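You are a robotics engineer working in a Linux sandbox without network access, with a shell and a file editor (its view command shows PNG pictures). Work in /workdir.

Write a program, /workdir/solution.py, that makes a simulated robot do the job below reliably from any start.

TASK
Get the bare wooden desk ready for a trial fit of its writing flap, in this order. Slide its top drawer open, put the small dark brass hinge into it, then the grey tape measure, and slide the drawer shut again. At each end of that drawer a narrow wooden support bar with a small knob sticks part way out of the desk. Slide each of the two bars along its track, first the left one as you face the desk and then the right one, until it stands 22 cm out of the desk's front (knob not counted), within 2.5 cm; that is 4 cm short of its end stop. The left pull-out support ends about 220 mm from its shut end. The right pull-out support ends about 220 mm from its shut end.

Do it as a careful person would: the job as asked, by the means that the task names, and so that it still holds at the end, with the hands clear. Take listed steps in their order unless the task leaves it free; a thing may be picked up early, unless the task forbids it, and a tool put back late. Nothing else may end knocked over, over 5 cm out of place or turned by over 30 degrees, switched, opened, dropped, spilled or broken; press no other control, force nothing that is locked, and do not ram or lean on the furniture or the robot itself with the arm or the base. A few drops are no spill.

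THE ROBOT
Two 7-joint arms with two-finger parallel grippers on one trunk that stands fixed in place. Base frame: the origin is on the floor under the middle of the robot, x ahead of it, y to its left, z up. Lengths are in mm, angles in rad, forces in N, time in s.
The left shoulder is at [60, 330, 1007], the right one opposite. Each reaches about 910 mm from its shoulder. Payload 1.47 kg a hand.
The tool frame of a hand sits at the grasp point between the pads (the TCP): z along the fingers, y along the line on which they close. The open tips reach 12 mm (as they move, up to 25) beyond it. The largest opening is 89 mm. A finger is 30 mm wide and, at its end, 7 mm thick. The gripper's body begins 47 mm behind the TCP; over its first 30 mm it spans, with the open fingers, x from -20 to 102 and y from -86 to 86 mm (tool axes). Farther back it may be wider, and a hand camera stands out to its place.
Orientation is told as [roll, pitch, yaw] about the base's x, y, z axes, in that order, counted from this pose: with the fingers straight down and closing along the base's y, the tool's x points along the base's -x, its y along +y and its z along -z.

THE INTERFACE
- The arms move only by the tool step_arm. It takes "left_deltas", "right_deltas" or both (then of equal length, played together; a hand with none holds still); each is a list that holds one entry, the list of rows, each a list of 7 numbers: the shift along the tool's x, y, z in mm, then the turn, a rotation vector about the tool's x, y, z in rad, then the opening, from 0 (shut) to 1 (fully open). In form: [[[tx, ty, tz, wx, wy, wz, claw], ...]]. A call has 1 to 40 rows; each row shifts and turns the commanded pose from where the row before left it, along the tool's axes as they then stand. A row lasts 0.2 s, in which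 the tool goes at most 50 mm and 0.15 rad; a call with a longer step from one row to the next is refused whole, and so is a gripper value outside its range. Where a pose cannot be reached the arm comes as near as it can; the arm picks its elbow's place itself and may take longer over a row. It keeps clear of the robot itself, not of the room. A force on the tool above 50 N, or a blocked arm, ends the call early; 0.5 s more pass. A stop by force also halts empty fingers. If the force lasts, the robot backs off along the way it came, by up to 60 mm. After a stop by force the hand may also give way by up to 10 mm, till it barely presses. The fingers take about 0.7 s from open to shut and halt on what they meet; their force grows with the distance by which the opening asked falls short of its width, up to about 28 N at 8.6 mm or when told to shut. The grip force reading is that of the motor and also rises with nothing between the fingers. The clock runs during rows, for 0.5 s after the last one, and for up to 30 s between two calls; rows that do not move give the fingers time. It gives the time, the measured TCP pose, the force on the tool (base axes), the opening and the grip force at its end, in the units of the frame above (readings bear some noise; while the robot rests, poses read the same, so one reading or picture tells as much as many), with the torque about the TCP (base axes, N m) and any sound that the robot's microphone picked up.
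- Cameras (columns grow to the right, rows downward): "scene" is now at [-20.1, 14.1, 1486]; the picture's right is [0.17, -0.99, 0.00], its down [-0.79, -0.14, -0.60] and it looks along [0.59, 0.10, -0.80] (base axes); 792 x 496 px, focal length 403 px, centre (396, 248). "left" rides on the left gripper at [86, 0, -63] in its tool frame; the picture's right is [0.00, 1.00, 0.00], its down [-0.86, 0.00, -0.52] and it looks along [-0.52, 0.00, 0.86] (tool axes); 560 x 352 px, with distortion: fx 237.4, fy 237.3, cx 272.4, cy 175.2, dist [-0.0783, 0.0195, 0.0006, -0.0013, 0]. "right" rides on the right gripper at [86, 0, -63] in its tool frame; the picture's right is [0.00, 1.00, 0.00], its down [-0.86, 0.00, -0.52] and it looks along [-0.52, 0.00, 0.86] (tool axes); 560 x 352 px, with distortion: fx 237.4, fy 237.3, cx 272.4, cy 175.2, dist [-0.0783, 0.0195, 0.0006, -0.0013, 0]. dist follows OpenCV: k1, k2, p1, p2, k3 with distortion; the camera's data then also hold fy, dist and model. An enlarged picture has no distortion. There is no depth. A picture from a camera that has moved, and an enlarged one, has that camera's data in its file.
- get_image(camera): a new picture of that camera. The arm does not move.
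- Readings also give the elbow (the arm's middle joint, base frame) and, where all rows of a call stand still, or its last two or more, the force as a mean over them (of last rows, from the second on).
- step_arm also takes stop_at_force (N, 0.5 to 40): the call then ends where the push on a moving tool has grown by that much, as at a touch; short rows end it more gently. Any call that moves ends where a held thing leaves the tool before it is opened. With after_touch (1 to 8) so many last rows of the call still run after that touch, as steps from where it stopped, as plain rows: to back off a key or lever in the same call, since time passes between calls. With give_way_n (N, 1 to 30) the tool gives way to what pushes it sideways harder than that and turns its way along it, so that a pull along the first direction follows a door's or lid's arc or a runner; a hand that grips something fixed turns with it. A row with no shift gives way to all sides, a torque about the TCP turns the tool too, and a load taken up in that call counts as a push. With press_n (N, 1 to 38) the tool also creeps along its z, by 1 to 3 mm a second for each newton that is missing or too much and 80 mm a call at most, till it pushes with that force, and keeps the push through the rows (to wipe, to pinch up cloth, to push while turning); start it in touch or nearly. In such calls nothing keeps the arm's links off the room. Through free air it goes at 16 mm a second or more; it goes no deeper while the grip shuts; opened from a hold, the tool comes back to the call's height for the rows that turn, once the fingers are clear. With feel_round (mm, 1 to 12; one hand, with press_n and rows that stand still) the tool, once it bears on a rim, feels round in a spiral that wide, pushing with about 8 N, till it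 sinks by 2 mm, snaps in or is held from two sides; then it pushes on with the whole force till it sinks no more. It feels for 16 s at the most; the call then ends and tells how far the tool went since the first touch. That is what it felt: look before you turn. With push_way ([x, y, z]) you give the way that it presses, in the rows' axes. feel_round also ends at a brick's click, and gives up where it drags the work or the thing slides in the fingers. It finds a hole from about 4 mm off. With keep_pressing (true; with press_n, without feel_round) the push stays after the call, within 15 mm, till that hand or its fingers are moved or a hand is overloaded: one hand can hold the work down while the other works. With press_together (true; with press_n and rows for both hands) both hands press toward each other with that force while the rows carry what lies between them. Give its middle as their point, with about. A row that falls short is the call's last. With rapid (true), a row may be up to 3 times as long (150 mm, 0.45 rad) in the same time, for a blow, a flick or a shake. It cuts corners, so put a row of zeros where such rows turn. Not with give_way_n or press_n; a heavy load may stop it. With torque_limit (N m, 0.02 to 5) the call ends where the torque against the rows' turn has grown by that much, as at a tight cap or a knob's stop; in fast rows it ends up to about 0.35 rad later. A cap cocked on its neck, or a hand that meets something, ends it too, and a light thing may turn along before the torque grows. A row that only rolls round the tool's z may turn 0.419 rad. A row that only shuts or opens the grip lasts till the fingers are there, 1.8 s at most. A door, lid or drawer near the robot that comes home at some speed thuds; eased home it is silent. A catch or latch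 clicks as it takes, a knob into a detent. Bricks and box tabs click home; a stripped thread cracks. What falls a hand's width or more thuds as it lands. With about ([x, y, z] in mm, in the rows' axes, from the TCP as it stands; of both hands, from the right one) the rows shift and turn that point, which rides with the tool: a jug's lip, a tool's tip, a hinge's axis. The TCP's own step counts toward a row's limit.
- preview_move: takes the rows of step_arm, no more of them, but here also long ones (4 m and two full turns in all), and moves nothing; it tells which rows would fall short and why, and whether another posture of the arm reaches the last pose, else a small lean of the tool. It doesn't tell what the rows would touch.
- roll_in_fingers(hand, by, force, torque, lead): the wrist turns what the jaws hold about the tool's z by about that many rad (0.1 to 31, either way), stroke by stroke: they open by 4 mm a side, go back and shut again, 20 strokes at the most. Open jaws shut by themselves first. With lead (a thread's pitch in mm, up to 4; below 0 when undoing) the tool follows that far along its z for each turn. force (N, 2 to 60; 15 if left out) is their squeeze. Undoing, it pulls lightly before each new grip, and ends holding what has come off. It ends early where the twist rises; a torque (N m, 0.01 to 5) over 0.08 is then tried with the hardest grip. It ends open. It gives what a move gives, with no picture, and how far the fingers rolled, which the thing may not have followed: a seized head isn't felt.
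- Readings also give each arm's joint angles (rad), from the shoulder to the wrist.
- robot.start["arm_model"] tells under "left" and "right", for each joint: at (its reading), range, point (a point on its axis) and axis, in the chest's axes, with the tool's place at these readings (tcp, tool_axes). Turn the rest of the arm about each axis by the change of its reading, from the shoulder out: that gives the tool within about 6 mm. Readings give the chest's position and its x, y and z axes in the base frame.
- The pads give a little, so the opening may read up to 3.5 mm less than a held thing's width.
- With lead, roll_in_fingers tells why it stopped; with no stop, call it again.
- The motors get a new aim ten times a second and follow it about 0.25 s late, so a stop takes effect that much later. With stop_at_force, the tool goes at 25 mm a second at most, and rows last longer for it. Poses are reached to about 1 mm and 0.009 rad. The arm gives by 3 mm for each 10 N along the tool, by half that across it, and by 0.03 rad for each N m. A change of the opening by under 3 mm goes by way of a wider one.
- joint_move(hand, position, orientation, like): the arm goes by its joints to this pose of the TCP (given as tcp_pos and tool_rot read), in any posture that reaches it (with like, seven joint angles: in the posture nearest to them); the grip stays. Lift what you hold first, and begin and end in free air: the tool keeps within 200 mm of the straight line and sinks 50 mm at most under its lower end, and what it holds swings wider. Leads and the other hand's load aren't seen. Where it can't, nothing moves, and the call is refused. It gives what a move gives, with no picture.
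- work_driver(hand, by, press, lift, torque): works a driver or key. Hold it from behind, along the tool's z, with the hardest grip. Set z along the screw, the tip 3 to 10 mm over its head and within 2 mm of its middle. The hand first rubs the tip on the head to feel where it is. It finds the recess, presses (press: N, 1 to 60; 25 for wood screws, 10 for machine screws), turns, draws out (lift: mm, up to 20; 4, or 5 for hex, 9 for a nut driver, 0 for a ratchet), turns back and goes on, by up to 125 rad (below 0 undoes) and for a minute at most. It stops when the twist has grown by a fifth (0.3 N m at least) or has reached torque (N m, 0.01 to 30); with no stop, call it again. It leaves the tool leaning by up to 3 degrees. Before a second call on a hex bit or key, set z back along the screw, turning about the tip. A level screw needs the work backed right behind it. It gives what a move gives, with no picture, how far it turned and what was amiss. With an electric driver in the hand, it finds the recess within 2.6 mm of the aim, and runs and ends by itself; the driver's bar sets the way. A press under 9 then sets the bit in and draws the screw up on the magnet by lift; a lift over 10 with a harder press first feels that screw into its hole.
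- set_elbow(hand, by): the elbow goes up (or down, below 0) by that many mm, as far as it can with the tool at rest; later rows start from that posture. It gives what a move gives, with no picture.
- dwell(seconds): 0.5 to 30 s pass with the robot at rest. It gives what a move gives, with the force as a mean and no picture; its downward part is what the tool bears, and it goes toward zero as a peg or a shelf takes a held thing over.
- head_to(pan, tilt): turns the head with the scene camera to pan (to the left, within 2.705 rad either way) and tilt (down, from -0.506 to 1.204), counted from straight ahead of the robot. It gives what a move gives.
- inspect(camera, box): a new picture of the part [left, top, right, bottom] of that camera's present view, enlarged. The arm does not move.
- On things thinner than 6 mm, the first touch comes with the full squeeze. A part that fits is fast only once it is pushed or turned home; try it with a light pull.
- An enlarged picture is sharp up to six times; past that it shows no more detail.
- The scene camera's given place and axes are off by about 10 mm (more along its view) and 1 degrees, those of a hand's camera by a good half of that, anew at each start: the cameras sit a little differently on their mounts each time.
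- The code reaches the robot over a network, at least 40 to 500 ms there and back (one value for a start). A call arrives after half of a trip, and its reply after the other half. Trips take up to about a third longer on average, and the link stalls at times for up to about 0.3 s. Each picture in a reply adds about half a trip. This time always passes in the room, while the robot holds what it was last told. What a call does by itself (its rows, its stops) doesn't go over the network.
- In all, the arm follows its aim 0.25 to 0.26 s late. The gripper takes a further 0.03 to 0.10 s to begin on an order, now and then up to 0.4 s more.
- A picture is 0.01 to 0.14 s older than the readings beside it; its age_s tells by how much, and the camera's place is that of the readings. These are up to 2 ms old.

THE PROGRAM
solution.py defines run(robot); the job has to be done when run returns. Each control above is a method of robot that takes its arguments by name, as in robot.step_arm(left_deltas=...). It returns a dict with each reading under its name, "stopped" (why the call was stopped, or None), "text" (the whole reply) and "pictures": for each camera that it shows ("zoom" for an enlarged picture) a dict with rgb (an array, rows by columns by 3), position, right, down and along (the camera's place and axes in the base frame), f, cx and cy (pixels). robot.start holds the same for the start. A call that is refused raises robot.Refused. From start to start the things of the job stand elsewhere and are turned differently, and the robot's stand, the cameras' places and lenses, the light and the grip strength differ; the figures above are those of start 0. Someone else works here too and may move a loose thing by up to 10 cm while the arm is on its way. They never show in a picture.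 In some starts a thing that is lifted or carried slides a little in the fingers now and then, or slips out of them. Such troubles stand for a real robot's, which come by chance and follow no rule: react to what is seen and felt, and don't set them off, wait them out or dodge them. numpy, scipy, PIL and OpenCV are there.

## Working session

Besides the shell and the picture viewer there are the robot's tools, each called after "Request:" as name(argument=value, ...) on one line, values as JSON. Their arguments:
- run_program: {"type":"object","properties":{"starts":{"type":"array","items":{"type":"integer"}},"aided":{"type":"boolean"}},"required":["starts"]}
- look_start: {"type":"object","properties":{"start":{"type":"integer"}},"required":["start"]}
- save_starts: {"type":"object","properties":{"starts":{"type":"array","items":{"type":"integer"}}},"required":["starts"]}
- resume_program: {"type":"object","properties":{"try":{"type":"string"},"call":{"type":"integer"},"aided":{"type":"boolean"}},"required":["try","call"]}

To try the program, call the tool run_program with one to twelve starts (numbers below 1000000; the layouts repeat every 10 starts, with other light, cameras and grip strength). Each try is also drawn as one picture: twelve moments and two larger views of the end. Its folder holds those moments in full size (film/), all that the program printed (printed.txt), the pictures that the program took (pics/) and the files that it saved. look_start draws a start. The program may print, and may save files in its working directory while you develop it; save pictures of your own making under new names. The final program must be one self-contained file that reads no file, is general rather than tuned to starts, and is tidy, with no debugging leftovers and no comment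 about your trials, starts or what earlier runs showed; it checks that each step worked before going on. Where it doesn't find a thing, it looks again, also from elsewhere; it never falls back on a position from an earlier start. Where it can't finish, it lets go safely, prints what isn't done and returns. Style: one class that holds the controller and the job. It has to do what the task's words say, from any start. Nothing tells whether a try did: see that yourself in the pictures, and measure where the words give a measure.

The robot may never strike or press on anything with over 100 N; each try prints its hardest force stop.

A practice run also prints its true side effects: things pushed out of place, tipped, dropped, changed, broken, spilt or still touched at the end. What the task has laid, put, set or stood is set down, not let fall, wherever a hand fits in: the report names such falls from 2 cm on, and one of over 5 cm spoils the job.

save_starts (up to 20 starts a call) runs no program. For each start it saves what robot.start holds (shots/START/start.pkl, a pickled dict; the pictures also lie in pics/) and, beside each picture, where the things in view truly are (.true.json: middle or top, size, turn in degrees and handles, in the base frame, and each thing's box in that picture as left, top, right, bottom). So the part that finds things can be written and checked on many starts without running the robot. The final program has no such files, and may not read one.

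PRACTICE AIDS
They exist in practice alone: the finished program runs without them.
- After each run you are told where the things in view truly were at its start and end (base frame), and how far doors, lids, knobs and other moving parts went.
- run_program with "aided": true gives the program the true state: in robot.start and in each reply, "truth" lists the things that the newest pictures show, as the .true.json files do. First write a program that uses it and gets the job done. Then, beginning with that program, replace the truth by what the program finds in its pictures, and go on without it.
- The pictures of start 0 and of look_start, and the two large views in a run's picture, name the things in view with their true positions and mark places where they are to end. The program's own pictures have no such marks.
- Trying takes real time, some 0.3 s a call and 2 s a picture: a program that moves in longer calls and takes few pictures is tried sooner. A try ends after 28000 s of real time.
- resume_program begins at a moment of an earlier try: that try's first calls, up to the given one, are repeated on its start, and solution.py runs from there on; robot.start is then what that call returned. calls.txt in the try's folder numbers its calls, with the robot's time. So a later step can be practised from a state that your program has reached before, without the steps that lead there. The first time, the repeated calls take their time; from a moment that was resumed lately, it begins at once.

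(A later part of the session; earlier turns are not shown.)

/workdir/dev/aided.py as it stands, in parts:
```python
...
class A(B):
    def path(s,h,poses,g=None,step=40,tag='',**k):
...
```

View /workdir/v/a.png

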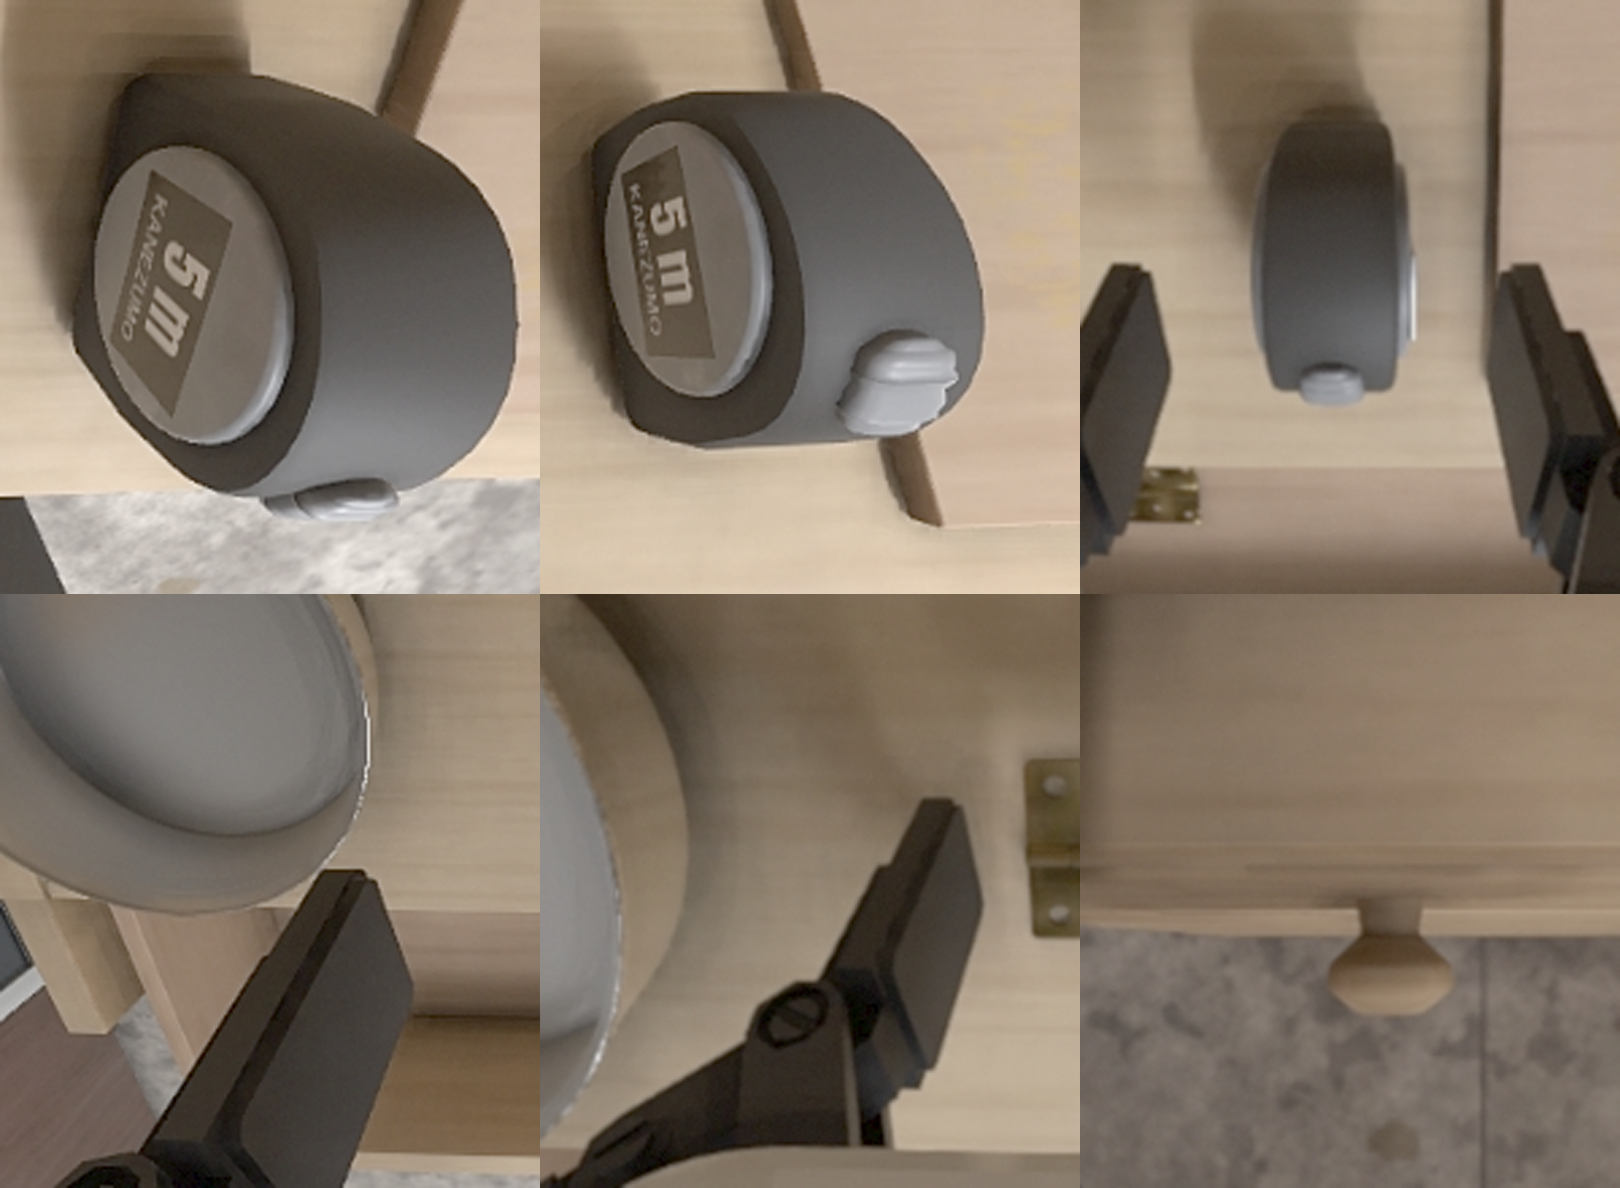

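```bash
cd /workdir; cat > dev/vis.py <<'EOF'
import numpy as np, cv2, pickle, glob
from scipy.spatial.transform import Rotation
from scipy.optimize import minimize
from scipy.ndimage import map_coordinates
np.set_printoptions(precision=2,suppress=True,linewidth=200)
def turn(yaw):
    c,s=np.cos(np.radians(yaw)),np.sin(np.radians(yaw)); return np.array([[c,-s,0],[s,c,0],[0,0,1]])
def tip_reach(w): return np.sqrt(55**2-(w/2-9)**2)-30
def box(xs,ys,zs): return np.array([[x,y,z] for x in xs for y in ys for z in zs],float)
def make_view(p,shift=(0,0,0,0)):
    K=np.array([[p['f'],0,p['cx']],[0,p.get('fy',p['f']),p['cy']],[0,0,1.]]); rgb=p['rgb']
    if p.get('dist') is not None:
        m=cv2.initUndistortRectifyMap(K,np.array(p['dist'],float),None,K,rgb.shape[1::-1],cv2.CV_32FC1)
        rgb=cv2.remap(rgb,*m,cv2.INTER_LINEAR,borderMode=cv2.BORDER_REPLICATE)
    return shifted(dict(rgb=cv2.GaussianBlur(rgb.astype(np.float32),(0,0),.7),K=K,eye=np.array(p['position'],float),axes=np.array([p['right'],p['down'],p['along']],float)),shift)
def shifted(v,shift): return dict(v,eye=v['eye']+np.asarray(shift[:3])@v['axes'],axes=turn(shift[3])@v['axes'])
def project(v,P):
    q=(P-v['eye'])@(v['K']@v['axes']).T; return q[...,:2]/np.maximum(q[...,2:],1.)
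def sample(field,px): return map_coordinates(field,[px[...,1],px[...,0]],order=1,cval=np.nan)
def trace(c,count=90):
    run=np.r_[0,np.cumsum(np.hypot(*np.diff(c,axis=0).T))]; at=(np.arange(count)+.5)/count*run[-1]
    i=np.searchsorted(run,at)-1; d=(c[i+1]-c[i])/(run[i+1]-run[i])[:,None]
    return c[i]+d*(at-run[i])[:,None],d[:,::-1]*[1,-1]
def hull(px):
    h=cv2.convexHull(px.astype(np.float32))[:,0].astype(float); return np.vstack([h,h[:1]])
def contrast(field,lines,gap):
    out=[]
    for c in lines:
        p,n=trace(c); out.append(sample(field,p-gap*n)-sample(field,p+gap*n))
    return np.nan_to_num(np.array(out)).mean()
def fit(field,lines,start,steps,gaps):
    x=np.array(start,float); steps=np.array(steps,float)
    for gap in gaps:
        f=cv2.GaussianBlur(field,(0,0),.6*gap)
        r=minimize(lambda y:-contrast(f,lines(y),gap),x,method='Nelder-Mead',options=dict(initial_simplex=x+np.vstack([0*steps,np.diag(steps*gap/gaps[0])]),xatol=.15,fatol=.003))
        x=r.x
    return x,-r.fun
def load(f):
    p=pickle.load(open(f,'rb')); return p
def tool(p):
    st=p['st']; h=min(('left','right'),key=lambda h:np.linalg.norm(np.array(st[h+'_tcp_pos'])-p['position']))
    return h,np.array(st[h+'_tcp_pos']),Rotation.from_euler('xyz',st[h+'_tool_rot']).as_matrix()@np.diag([-1.,1,-1]),st[h+'_grip_width']
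FING=np.array([[15,7,-20],[15,7,0],[15,.5,0],[-15,0,0],[-15,0,-30.]])
def fingers(p,R,w,F=FING):
    a=F+[0,w/2,tip_reach(w)]
    return [p+(a*[1,-1,1])@R.T,p+a[::-1]@R.T]
def calibrate(p,F=FING,start=(0,0,0,0),gaps=(12,6,3,1.5)):
    v=make_view(p); h,t,R,w=tool(p); L=np.log(v['rgb'].mean(2)+8); field=np.clip(np.median(L)-L,0,1.2)
    E=fingers(t,R,w,F)
    return fit(field,lambda x:[project(shifted(v,x),e) for e in E],start,(4,4,4,.5),gaps)
def draw(v,lines,s=1):
    im=cv2.resize(v['rgb'].clip(0,255).astype(np.uint8)[:,:,::-1].copy(),None,fx=s,fy=s,interpolation=cv2.INTER_CUBIC)
    for l in lines: cv2.polylines(im,[np.int32(((l+.5)*s-.5)*16)],False,(0,255,0),1,cv2.LINE_AA,4)
    return im
def sheet(ims,cols,out='v/a.png'):
    h=max(i.shape[0] for i in ims); w=max(i.shape[1] for i in ims); M=np.zeros(((len(ims)+cols-1)//cols*h,cols*w,3),np.uint8)
    for k,i in enumerate(ims): M[k//cols*h:k//cols*h+i.shape[0],k%cols*w:k%cols*w+i.shape[1]]=i
    cv2.imwrite(out,M)
EOF
cat > v/t1.py <<'EOF'
import sys; sys.path.insert(0,'dev')
from vis import *
import time
ims=[]
for s in range(20,30):
    for n in ('knob_a','knob_b','h0_a','h0_c','t0_a','t0_c','bar_left_a','bar_left_e','bar_right_a','bar_right_e'):
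        try: p=load(f'runs/008_start{s}/{n}.pkl')
        except: continue
        t=time.time(); x,q=calibrate(p); h,tp,R,w=tool(p)
        print(s,n,h,w,x,'%.2f %.2fs'%(q,time.time()-t))
        if s in(20,29) and n in('h0_a','t0_c','bar_right_a'):
            v=make_view(p,x); ims.append(draw(v,[project(v,e) for e in fingers(tp,R,w)],2)[380:,100:1000])
sheet(ims,2)
EOF
python3 v/t1.py | sort -k1,1 -k3,3 -s | head -70
```

```text
20 knob_a left 88.9 [ 2.94 -0.33  8.53 -0.14] 0.77 0.05s
20 knob_b left 88.9 [ 2.97 -0.71  7.67 -0.15] 0.74 0.04s
20 h0_a left 88.7 [ 2.62 -0.7   7.97  0.08] 0.57 0.04s
20 h0_c left 65.6 [ 2.35 -0.74  8.37  0.06] 0.55 0.04s
20 t0_a left 88.8 [ 3.46 -0.22  6.69 -0.07] 0.57 0.04s
20 t0_c left 65.9 [ 2.69 -0.9   8.25  0.06] 0.59 0.04s
20 bar_left_a left 88.9 [ 3.19 -1.08  8.   -0.27] 0.53 0.04s
20 bar_left_e left 88.8 [ 2.41 -0.9   8.34  0.03] 0.56 0.04s
20 bar_right_a right 88.7 [ 0.09 -0.69 -0.4  -0.17] 0.78 0.04s
20 bar_right_e right 88.8 [ 1.07 -0.81 -0.08 -0.47] 0.42 0.04s
21 h0_a left 88.9 [-1.09  5.49  3.9   0.32] 0.59 0.04s
21 h0_c left 66.2 [-0.05  5.2   3.08  0.21] 0.55 0.04s
21 t0_a left 88.7 [-1.01  5.33  3.79  0.17] 0.69 0.05s
21 t0_c left 65.9 [-0.91  5.43  3.92  0.32] 0.70 0.06s
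21 bar_left_a left 88.6 [ 0.3   6.23  1.96 -0.88] 0.55 0.06s
21 bar_left_e left 88.8 [-0.79  5.85  3.26 -0.  ] 0.56 0.06s
21 knob_a right 88.4 [-2.1   2.42 -0.95 -0.55] 0.71 0.04s
21 knob_b right 88.4 [-1.84  0.92 -2.8  -0.61] 0.71 0.04s
21 bar_right_a right 88.7 [ 5.36 -1.28  6.1  -6.57] 0.44 0.09s
21 bar_right_e right 88.7 [-1.68  2.06 -1.74 -1.01] 0.47 0.06s
22 h0_a left 88.8 [ 2.45 -0.44  1.54  0.22] 0.56 0.08s
22 h0_c left 66.1 [ 1.86 -1.09  0.96  0.5 ] 0.52 0.07s
22 t0_a left 88.8 [ 1.98 -0.01  0.81  0.29] 0.66 0.06s
22 t0_c left 65.9 [ 2.18 -0.43  1.73  0.28] 0.66 0.04s
22 bar_left_a left 88.3 [2.05 0.1  2.32 0.5 ] 0.57 0.04s
22 bar_left_e left 88.5 [ 2.04 -0.44  2.42  0.18] 0.49 0.07s
22 knob_a right 88.8 [-0.23 -1.62  4.12  0.  ] 0.68 0.06s
22 knob_b right 88.8 [-1.12 -1.31  4.57 -0.05] 0.69 0.05s
22 bar_right_a right 88.8 [ 0.04 -1.59  4.28 -0.29] 0.49 0.06s
22 bar_right_e right 88.8 [-15.69   7.81 -14.24  11.97] 0.33 0.08s
23 knob_a left 88.8 [ 0.64 -4.81 -0.58  0.05] 0.69 0.06s
23 knob_b left 88.8 [ 0.89 -5.23 -0.82  0.03] 0.64 0.07s
23 h0_a left 88.8 [ 0.43 -5.35 -0.86 -0.21] 0.58 0.07s
23 h0_c left 65.4 [ 1.23 -5.31  0.65 -0.42] 0.53 0.05s
23 bar_left_a left 88.7 [ 7.94 -0.74 -5.73 -5.6 ] 0.36 0.06s
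23 bar_left_e left 89.0 [ 0.3  -5.09 -0.63  0.23] 0.47 0.06s
23 t0_a right 88.9 [ 0.09 -1.51 12.95  0.27] 0.53 0.04s
23 t0_c right 65.7 [ 0.58 -1.67 14.02  0.04] 0.57 0.04s
23 bar_right_a right 88.6 [-1.45 -1.07 11.83  1.38] 0.49 0.07s
23 bar_right_e right 89.1 [ 0.08 -2.17 11.8  -0.63] 0.35 0.04s
24 knob_a left 88.8 [-0.18 -0.14 21.87  0.12] 0.63 0.05s
24 knob_b left 88.8 [-0.2   0.1  21.95  0.05] 0.63 0.04s
24 h0_a left 88.7 [ 0.04  0.36 21.08  0.25] 0.58 0.04s
24 h0_c left 65.5 [-0.47 -0.4  21.56  0.21] 0.54 0.04s
24 bar_left_a left 88.7 [12.48 -2.25  1.98 -1.49] 0.40 0.06s
24 bar_left_e left 88.7 [ 17.4    7.57   2.96 -11.32] 0.41 0.07s
24 t0_a right 89.1 [-1.35  2.53 -1.83  0.25] 0.66 0.05s
24 t0_c right 66.0 [-1.3   2.68 -1.81  0.39] 0.69 0.04s
24 bar_right_a right 88.3 [ 1.63  1.14  2.78 -2.38] 0.57 0.07s
24 bar_right_e right 88.8 [-1.9   3.52 -1.95  0.63] 0.57 0.06s
25 knob_a left 88.8 [3.22 0.15 5.61 0.13] 0.79 0.05s
25 knob_b left 88.8 [2.2  0.53 6.09 0.34] 0.75 0.05s
25 h0_a left 88.7 [ 1.72 -0.08  6.11  0.36] 0.59 0.05s
25 h0_c left 65.5 [1.19 0.38 6.02 0.51] 0.59 0.06s
25 t0_a left 88.8 [1.21 0.1  6.35 0.52] 0.56 0.04s
25 t0_c left 66.0 [ 1.73 -0.36  6.34  0.56] 0.62 0.04s
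25 bar_left_a left 88.6 [1.68 0.34 6.44 0.28] 0.67 0.04s
25 bar_left_e left 88.7 [1.78 0.13 6.24 0.27] 0.75 0.04s
25 bar_right_a right 88.8 [ 4.54 -4.89  7.78  0.59] 0.72 0.04s
25 bar_right_e right 89.2 [ 4.4  -4.84  6.81  0.72] 0.54 0.04s
26 knob_a left 88.8 [ 0.56  1.44 -2.21 -0.79] 0.76 0.05s
26 knob_b left 88.8 [ 0.37  0.77 -2.03 -0.79] 0.75 0.04s
26 h0_a left 88.8 [-0.16  0.1  -2.59 -0.79] 0.62 0.05s
26 h0_c left 65.6 [ 0.48  0.48 -1.32 -0.72] 0.51 0.04s
26 t0_a left 88.8 [ 0.13  0.08 -2.24 -0.68] 0.68 0.04s
26 t0_c left 66.3 [ 0.38  0.42 -2.85 -0.72] 0.77 0.04s
26 bar_left_a left 89.0 [ 1.79  0.27 -4.2  -0.7 ] 0.63 0.05s
26 bar_left_e left 89.0 [ 0.42  0.64 -2.3  -0.82] 0.72 0.04s
26 bar_right_a right 88.8 [-0.01 -1.53 13.53  0.14] 0.72 0.05s
26 bar_right_e right 88.8 [-0.28 -1.23 13.18  0.35] 0.63 0.05s
```

View /workdir/v/a.png

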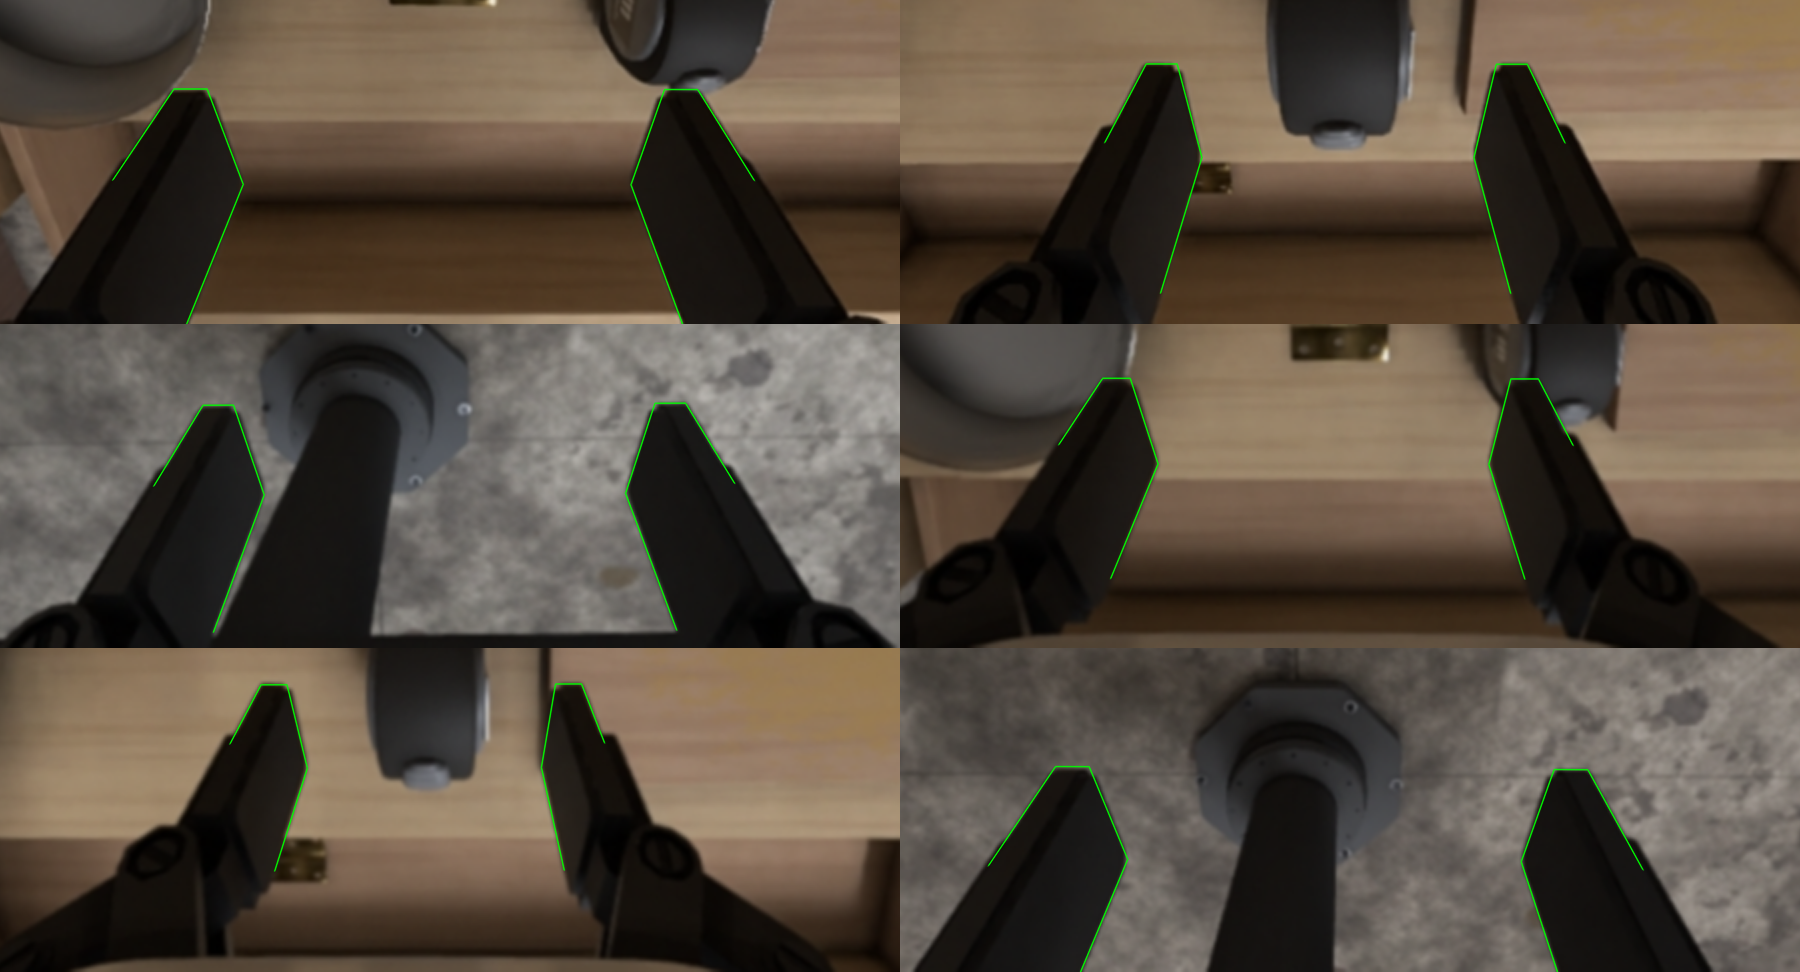

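```bash
cd /workdir; cat >> dev/vis.py <<'EOF'
WOOD=np.array([150.,118,84])
def balanced(v,pts):
    px=project(v,pts); c=np.array([sample(v['rgb'][...,k],px) for k in range(3)]).T
    return v['rgb']*(WOOD/np.nanmedian(c,0)).astype(np.float32)
def brass(rgb):
    L=np.log(rgb+8); return np.clip(L@np.float32([-1.3,2,-.7]),-.15,.2)/.25
def grey(rgb):
    return 1-np.clip((rgb[...,0]-rgb[...,2])/66,.15,.55)/.4
def origin(p):
    m=np.array(p['truth']['top desk drawer']['handles']).mean(0); return np.array([m[0]+22+p['truth']['top desk drawer']['now'],m[1],0])
def surface(p):
    return origin(p)+box(np.arange(10,220,8),np.arange(-380,380,8),[760])
def hinge_truth(p):
    t=p['truth']['brass hinge']; y=np.radians(t['yaw']); return np.array(t['centre'])-10*np.array([np.cos(y),np.sin(y),0]),t['yaw']
CAL={}
def cal(d,h):
    if (d,h) not in CAL:
        best=(np.zeros(4),0)
        for f in sorted(glob.glob(d+'/*.pkl')):
            n=f.split('/')[-1][:-4]
            if n in('knob_a','knob_b','t0_a','t0_c','t_a','t_c','h0_a','bar_left_e','bar_right_a','bar_right_b','hov0','hov1','after0','after1'):
                p=load(f)
                if tool(p)[0]==h:
                    r=calibrate(p)
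                    if r[1]>best[1]: best=r
        CAL[d,h]=best[0]
    return CAL[d,h]
def view_of(f):
    p=load(f); d=f.rsplit('/',1)[0]
    return p,(make_view(p,cal(d,tool(p)[0])) if p.get('dist') is not None else make_view(p))
EOF
cat > v/t2.py <<'EOF'
import sys; sys.path.insert(0,'dev')
from vis import *
H=box([-21.5,21.5],[-25,25],[1.5])
ims=[];E={}
fs=[f for n in ('h0_a','h0_b','h0_c','h1_a','h1_b','h1_c','h0_e') for f in sorted(glob.glob(f'runs/008*/{n}.pkl'))]+sorted(glob.glob('runs/010*/h_[bd].pkl'))+sorted(glob.glob('runs/012*/hov*.pkl'))+sorted(glob.glob('runs/009*/after*.pkl'))
for f in fs:
    p,v=view_of(f); c,yaw=hinge_truth(p); z=p['truth']['brass hinge']['foot_top_z'][0]
    rgb=balanced(v,c+box(np.arange(-60,60,4),np.arange(-120,120,4),[0])); F=brass(rgb)
    lines=lambda x:[hull(project(v,H@turn(x[2]).T+[x[0],x[1],z]))]
    x,q=fit(F,lines,(c[0]+2,c[1]-2,yaw+5),(4,4,10),(5,2.5))
    x2,q2=fit(F,lines,x+[0,0,90],(4,4,10),(5,2.5))
    e=x-[c[0],c[1],yaw]; n=f.split('/')[-1]; E.setdefault(n[:4] if n[0]=='h' and n[1]!='o' else n[:3],[]).append([*e,q,q2])
    if np.abs(e).max()>3 or q-q2<.1: print(f,e,'%.2f %.2f'%(q,q2))
    if len(ims)<24 and (np.abs(e).max()>3 or q-q2<.1 or 'h0_b' in f):
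        u=project(v,c).astype(int); l=lines(x)
        for im in (draw(v,l,2),draw(dict(rgb=np.dstack([F*150+100]*3)),l,2)): ims.append(im[max(0,2*u[1]-100):2*u[1]+100,max(0,2*u[0]-100):2*u[0]+100])
for n,e in E.items(): print(n,len(e),np.median(e,0),np.std(e,0))
sheet(ims,8)
EOF
python3 v/t2.py
```

```text
runs/008_start25/h0_a.pkl [-0.79 -3.1  -0.32] 0.40 0.22
runs/008_start25/h0_b.pkl [-1.22 -3.44  0.1 ] 0.36 0.21
runs/008_start21/h0_c.pkl [ 0.11 -0.32  0.72] 0.35 0.25
runs/008_start27/h0_c.pkl [-6.92  4.24 -7.42] 0.49 0.28
runs/008_start26/h1_a.pkl [ 0.28 -1.43  0.04] 0.30 0.21
runs/008_start26/h1_c.pkl [ 0.14 -2.01 -0.65] 0.30 0.22
runs/008_start22/h0_e.pkl [-2.74 -3.1   0.1 ] 0.57 0.37
runs/008_start25/h0_e.pkl [-1.08 -3.21  0.02] 0.64 0.37
h0_a 10 [ 0.01 -0.69  0.02  0.4   0.24] [1.08 0.92 0.24 0.05 0.03]
h0_b 10 [-0.31 -0.9  -0.04  0.4   0.22] [0.91 0.89 0.5  0.06 0.02]
h0_c 10 [-0.13 -0.67  0.11  0.48  0.27] [2.2  1.65 2.29 0.07 0.03]
h1_a 3 [ 0.28 -1.43 -0.23  0.41  0.25] [0.32 0.59 0.51 0.06 0.05]
h1_b 3 [ 0.41 -1.4  -0.62  0.43  0.24] [0.3  0.49 0.31 0.07 0.05]
h1_c 3 [ 0.32 -1.75 -0.65  0.44  0.22] [0.33 0.81 0.47 0.08 0.04]
h0_e 7 [ 0.56 -1.07  0.03  0.57  0.35] [1.43 1.43 0.52 0.05 0.01]
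h_b. 12 [ 0.07 -0.28 -0.4   0.51  0.23] [0.61 0.61 0.24 0.04 0.02]
h_d. 12 [-0.51  0.15 -0.38  0.42  0.25] [0.99 1.07 0.27 0.04 0.02]
hov 11 [ 1.04 -0.09  0.22  0.45  0.22] [0.21 0.27 0.36 0.03 0.01]
aft 8 [ 1.26  1.14 -0.04  0.5   0.22] [0.27 0.32 0.4  0.03 0.02]
```

View /workdir/v/a.png

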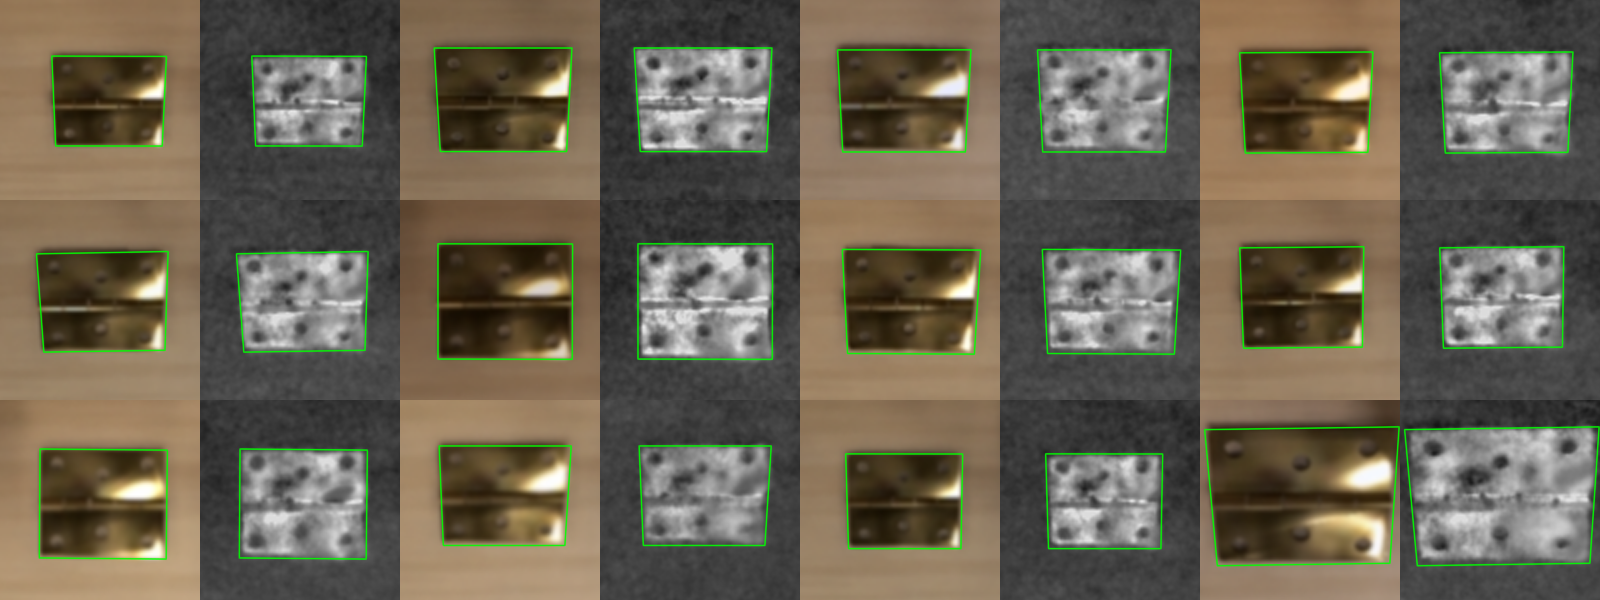

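```bash
cd /workdir; cat >> dev/vis.py <<'EOF'
def ring(r,n=20):
    a=np.arange(n)*2*np.pi/n; return r*np.cos(a),r*np.sin(a)
def disc(r,y,n=20):
    a,b=ring(r,n); return np.c_[a,np.full(n,y),b]
def tape_shape(r=33.5,t=13,bx=31,rd=25):
    return np.vstack([disc(r,t),disc(r,-t),disc(rd,16),disc(rd,-16),box([-bx,bx],[-t,t],[-33.5])])
EOF
cat > v/t3.py <<'EOF'
import sys; sys.path.insert(0,'dev')
from vis import *
T=tape_shape()
ims=[];E={}
fs=[f for n in ('h0_a','h0_b','t0_a','t0_b','t0_c','t0_e') for f in sorted(glob.glob(f'runs/008*/{n}.pkl'))]+sorted(glob.glob('runs/010*/t_[acd].pkl'))+sorted(glob.glob('runs/012*/hov*.pkl'))+sorted(glob.glob('runs/012*/drag*.pkl'))
for k,f in enumerate(fs):
    p,v=view_of(f); t=p['truth']['tape measure']; c=np.array(t['centre']); yaw=t['yaw']; z=t['foot_top_z'][0]
    rgb=balanced(v,c+box(np.arange(-60,60,4),np.arange(-120,120,4),[-33])); F=grey(rgb)
    lines=lambda x:[hull(project(v,T@turn(x[2]).T+[x[0],x[1],z+33.5]))]
    x,q=fit(F,lines,(c[0]+2,c[1]-2,yaw+5),(4,4,10),(5,2.5))
    x2,q2=fit(F,lines,x+[0,0,90],(4,4,10),(5,2.5))
    e=x-[c[0],c[1],yaw]; n=f.split('/')[-1]; E.setdefault(n[:4] if n[0] in 'ht' and n[1]!='o' else n[:3],[]).append([*e,q,q2])
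    if np.abs(e).max()>6: print(f,e,'%.2f %.2f'%(q,q2))
    if len(ims)<36 and k%6==0:
        u=project(v,c).astype(int); l=lines(x); u[0]=min(u[0],490)
        for im in (draw(v,l,2),draw(dict(rgb=np.dstack([F*200+80]*3)),l,2)): ims.append(im[max(0,2*u[1]-140):2*u[1]+140,max(0,2*u[0]-140):2*u[0]+140])
for n,e in E.items(): print(n,len(e),np.median(e,0),np.std(e,0))
sheet(ims,6)
EOF
python3 v/t3.py
```

```text
runs/008_start20/h0_a.pkl [-0.61  1.57 -6.3 ] 0.40 0.26
runs/008_start25/h0_a.pkl [-1.51 -2.99 -7.02] 0.39 0.26
runs/008_start26/h0_a.pkl [ 0.16 -0.33 -7.3 ] 0.34 0.34
runs/008_start29/h0_a.pkl [ 2.05 -1.39  6.51] 0.31 0.31
runs/008_start26/h0_b.pkl [-0.45 -0.05 -6.62] 0.31 0.17
runs/008_start25/t0_c.pkl [-5.05  0.29  6.57] 0.36 0.25
runs/008_start28/t0_c.pkl [ 7.24  2.18 -3.34] 0.36 0.25
runs/010_start26/t_c.pkl [-4.6   2.08  6.71] 0.36 0.25
runs/010_start30/t_c.pkl [-4.66  1.62  6.59] 0.34 0.20
runs/010_start31/t_c.pkl [ 4.93 -3.21  8.54] 0.26 0.25
runs/010_start34/t_c.pkl [ 4.8  -3.18  9.39] 0.23 0.11
runs/010_start37/t_c.pkl [ 4.19 -3.01  8.08] 0.24 0.19
runs/010_start39/t_c.pkl [-4.14  1.57  6.29] 0.35 0.22
runs/012_start20/hov10.pkl [ -0.87   1.71 -10.43] 0.34 0.25
runs/012_start20/hov6.pkl [-0.73  1.01 -6.68] 0.41 0.20
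runs/012_start20/drag2.pkl [ 4.05  6.56 -1.76] 0.42 0.42
h0_a 10 [ 0.31 -0.   -5.25  0.37  0.26] [1.29 1.52 3.77 0.03 0.04]
h0_b 10 [ 1.02  1.36 -3.41  0.33  0.19] [0.89 1.14 1.56 0.03 0.08]
t0_a 10 [-0.05 -0.31 -0.57  0.47  0.27] [1.19 0.65 2.02 0.03 0.01]
t0_b 10 [-0.71  1.15  1.43  0.41  0.25] [2.19 1.38 3.22 0.02 0.01]
t0_c 10 [-1.82  1.38  4.21  0.38  0.25] [3.76 0.49 3.76 0.02 0.07]
t0_e 10 [0.45 0.34 0.4  0.55 0.25] [1.48 1.27 0.42 0.04 0.11]
t_a. 12 [ 1.03  0.51 -0.22  0.57  0.27] [0.68 0.97 0.3  0.02 0.08]
t_c. 12 [0.04 1.51 5.94 0.29 0.2 ] [3.59 2.13 3.54 0.04 0.04]
t_d. 12 [ 1.02  0.76 -0.26  0.54  0.26] [0.65 1.01 0.37 0.02 0.01]
hov 11 [ 0.66  1.71 -3.11  0.4   0.22] [0.72 0.76 3.97 0.03 0.03]
dra 6 [ 2.03  3.4  -1.82  0.37  0.23] [1.77 1.89 2.47 0.12 0.11]
```

View /workdir/v/a.png

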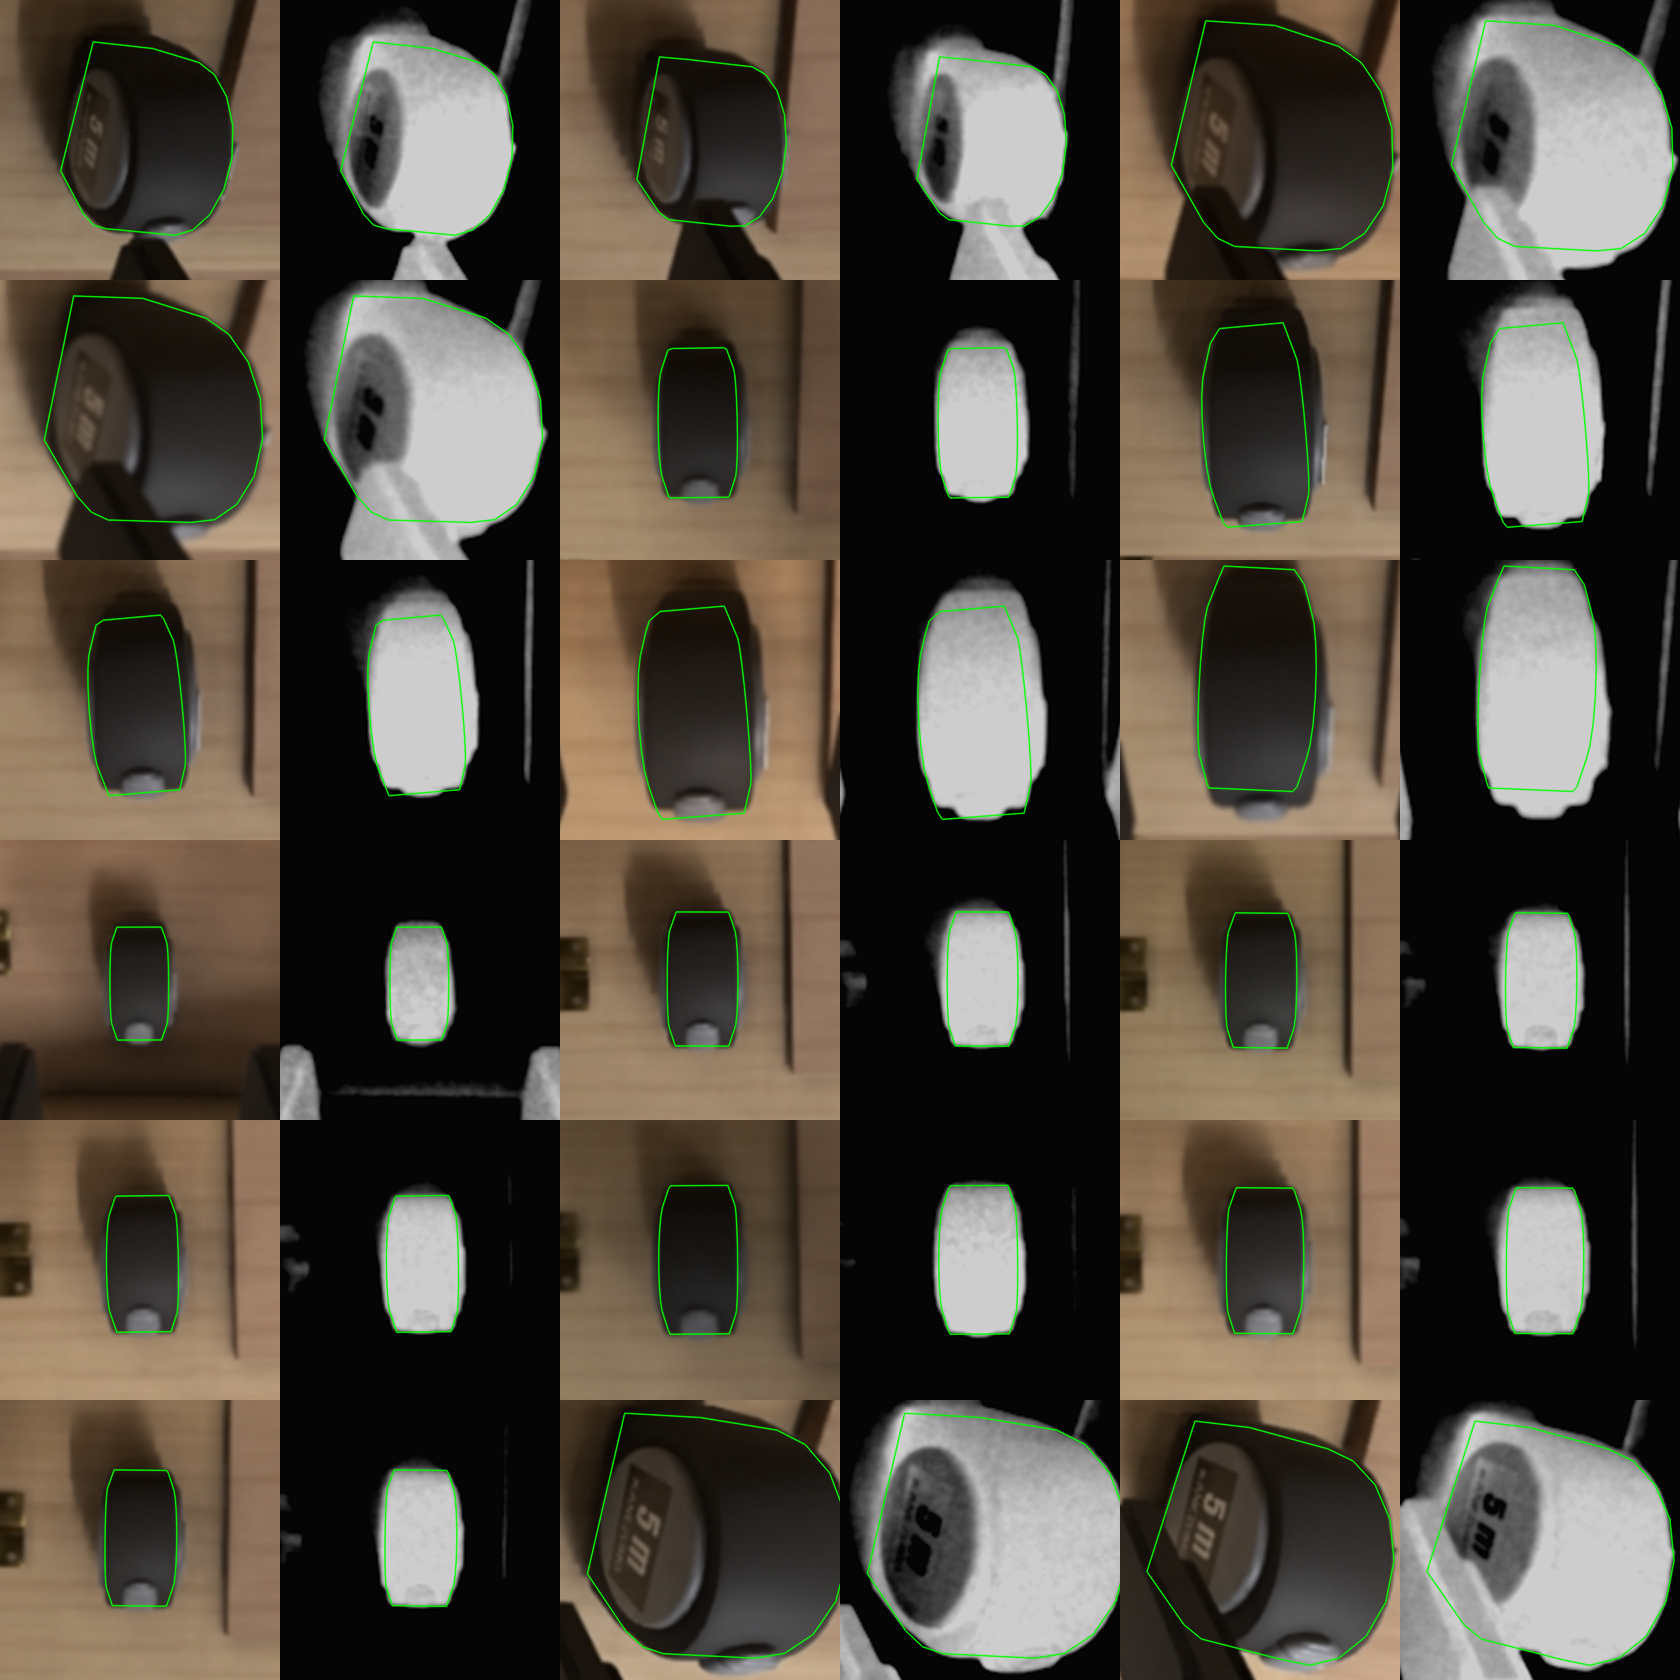

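```bash
cd /workdir; cat > v/t4.py <<'EOF'
import sys; sys.path.insert(0,'dev')
from vis import *
fs=[f for n in ('h0_a','t0_a','t0_b','t0_c') for f in sorted(glob.glob(f'runs/008*/{n}.pkl'))]+sorted(glob.glob('runs/010*/t_[c].pkl'))+sorted(glob.glob('runs/012*/hov[0-4].pkl'))
D=[]
for f in fs:
    p,v=view_of(f); t=p['truth']['tape measure']; c=np.array(t['centre'])
    D.append((f,v,c,t['yaw'],balanced(v,c+box(np.arange(-60,60,4),np.arange(-120,120,4),[-33]))))
def shape(r,t,bx,rd,td,rx): 
    S=np.vstack([disc(r,t)*[rx/r,1,1],disc(r,-t)*[rx/r,1,1],disc(rd,td),disc(rd,-td),box([-bx,bx],[-t,t],[-33.5])]); return S
def test(S,lo,hi,mm):
    E={}
    for f,v,c,yaw,rgb in D:
        F=1-(np.clip(rgb[...,0]-rgb[...,2],lo,hi)-lo)/(hi-lo)
        lines=lambda x:[hull(project(v,S@turn(x[2]).T+[x[0],x[1],793.5]))]
        g=mm*v['K'][0,0]/np.linalg.norm(c-v['eye'])
        x,q=fit(F,lines,(c[0]+2,c[1]-2,yaw+5),(4,4,10),(2*g,g))
        E.setdefault(f.split('/')[-1][:3]+f[-5]*(f[-8]=='t'),[]).append([*(x-[c[0],c[1],yaw]),q])
    return ' | '.join('%s %s q%.2f'%(n,np.sqrt((np.array(e)[:,:3]**2).mean(0)).round(1),np.mean(e,0)[3]) for n,e in E.items())
for sh in ((33.5,13,31,25,16,33.5),(33.5,14,31,25,17.5,34.5),(33.5,14.5,31,25,18,35),(33.5,14.5,28,25,18,35)):
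  for lo,hi in ((10,36),(8,26),(12,24)):
    for mm in (3,):
        print(sh,lo,hi,mm,test(shape(*sh),lo,hi,mm))
EOF
python3 v/t4.py
```

```text
(33.5, 13, 31, 25, 16, 33.5) 10 36 3 h0_ [1.4 1.6 6.2] q0.40 | t0_a [1.1 1.  0.6] q0.57 | t0_b [0.9 0.8 0.7] q0.57 | t0_c [1.4 0.8 1.7] q0.54 | t_c [2.  1.2 2.7] q0.44 | hov [1.  2.7 4.5] q0.48
(33.5, 13, 31, 25, 16, 33.5) 8 26 3 h0_ [1.6 1.6 3.1] q0.39 | t0_a [1.5 0.9 0.4] q0.60 | t0_b [1.1 0.8 0.5] q0.58 | t0_c [1.  0.5 0.5] q0.55 | t_c [2.3 0.9 2. ] q0.40 | hov [1.  2.9 4.1] q0.41
(33.5, 13, 31, 25, 16, 33.5) 12 24 3 h0_ [1.5 1.5 2.7] q0.44 | t0_a [1.3 0.9 0.4] q0.68 | t0_b [1.1 0.8 0.5] q0.66 | t0_c [1.1 0.5 0.5] q0.61 | t_c [2.3 0.8 1.5] q0.43 | hov [0.8 2.9 4.1] q0.48
(33.5, 14, 31, 25, 17.5, 34.5) 10 36 3 h0_ [1.6 2.  1.8] q0.45 | t0_a [1.6 0.9 0.6] q0.69 | t0_b [1.3 0.8 0.8] q0.69 | t0_c [1.  0.5 0.6] q0.67 | t_c [1.  0.6 0.7] q0.58 | hov [1.1 3.5 2.4] q0.51
(33.5, 14, 31, 25, 17.5, 34.5) 8 26 3 h0_ [1.8 2.2 1. ] q0.42 | t0_a [1.8 0.9 0.5] q0.66 | t0_b [1.4 0.9 0.6] q0.64 | t0_c [1.  0.5 0.5] q0.63 | t_c [1.7 0.6 0.9] q0.49 | hov [1.  3.7 2.4] q0.42
(33.5, 14, 31, 25, 17.5, 34.5) 12 24 3 h0_ [1.7 2.  1.5] q0.47 | t0_a [1.6 0.9 0.4] q0.75 | t0_b [1.2 0.9 0.6] q0.73 | t0_c [0.9 0.5 0.4] q0.71 | t_c [1.7 0.6 0.6] q0.51 | hov [0.9 3.7 2.1] q0.49
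(33.5, 14.5, 31, 25, 18, 35) 10 36 3 h0_ [1.8 2.2 0.8] q0.46 | t0_a [1.9 0.9 0.7] q0.70 | t0_b [1.6 0.8 0.9] q0.69 | t0_c [1.1 0.6 0.7] q0.68 | t_c [0.9 0.6 0.5] q0.59 | hov [1.1 3.8 1.4] q0.50
(33.5, 14.5, 31, 25, 18, 35) 8 26 3 h0_ [1.9 2.5 0.9] q0.43 | t0_a [2.  0.9 0.5] q0.64 | t0_b [1.5 0.9 0.6] q0.63 | t0_c [1.1 0.6 0.4] q0.62 | t_c [1.5 0.7 0.6] q0.48 | hov [1.1 4.  1.4] q0.42
(33.5, 14.5, 31, 25, 18, 35) 12 24 3 h0_ [1.7 2.4 1.3] q0.48 | t0_a [1.7 0.9 0.4] q0.73 | t0_b [1.4 0.9 0.6] q0.72 | t0_c [0.9 0.6 0.4] q0.70 | t_c [1.8 0.7 0.7] q0.51 | hov [1.  4.  1.1] q0.48
(33.5, 14.5, 28, 25, 18, 35) 10 36 3 h0_ [1.8 2.4 1.5] q0.44 | t0_a [1.9 0.9 0.8] q0.69 | t0_b [1.6 0.8 0.8] q0.69 | t0_c [1.  0.5 0.5] q0.67 | t_c [0.9 0.6 0.5] q0.59 | hov [1.1 3.9 2.5] q0.50
(33.5, 14.5, 28, 25, 18, 35) 8 26 3 h0_ [2.  2.6 1.1] q0.41 | t0_a [2.  0.9 0.5] q0.64 | t0_b [1.6 0.9 0.4] q0.62 | t0_c [1.1 0.6 0.4] q0.62 | t_c [1.5 0.7 0.6] q0.48 | hov [1.2 4.1 2.3] q0.41
(33.5, 14.5, 28, 25, 18, 35) 12 24 3 h0_ [2.  2.5 1.7] q0.46 | t0_a [1.8 0.9 0.4] q0.73 | t0_b [1.4 0.9 0.5] q0.71 | t0_c [0.9 0.5 0.4] q0.69 | t_c [1.8 0.7 0.7] q0.51 | hov [1.1 4.1 1.8] q0.48
```

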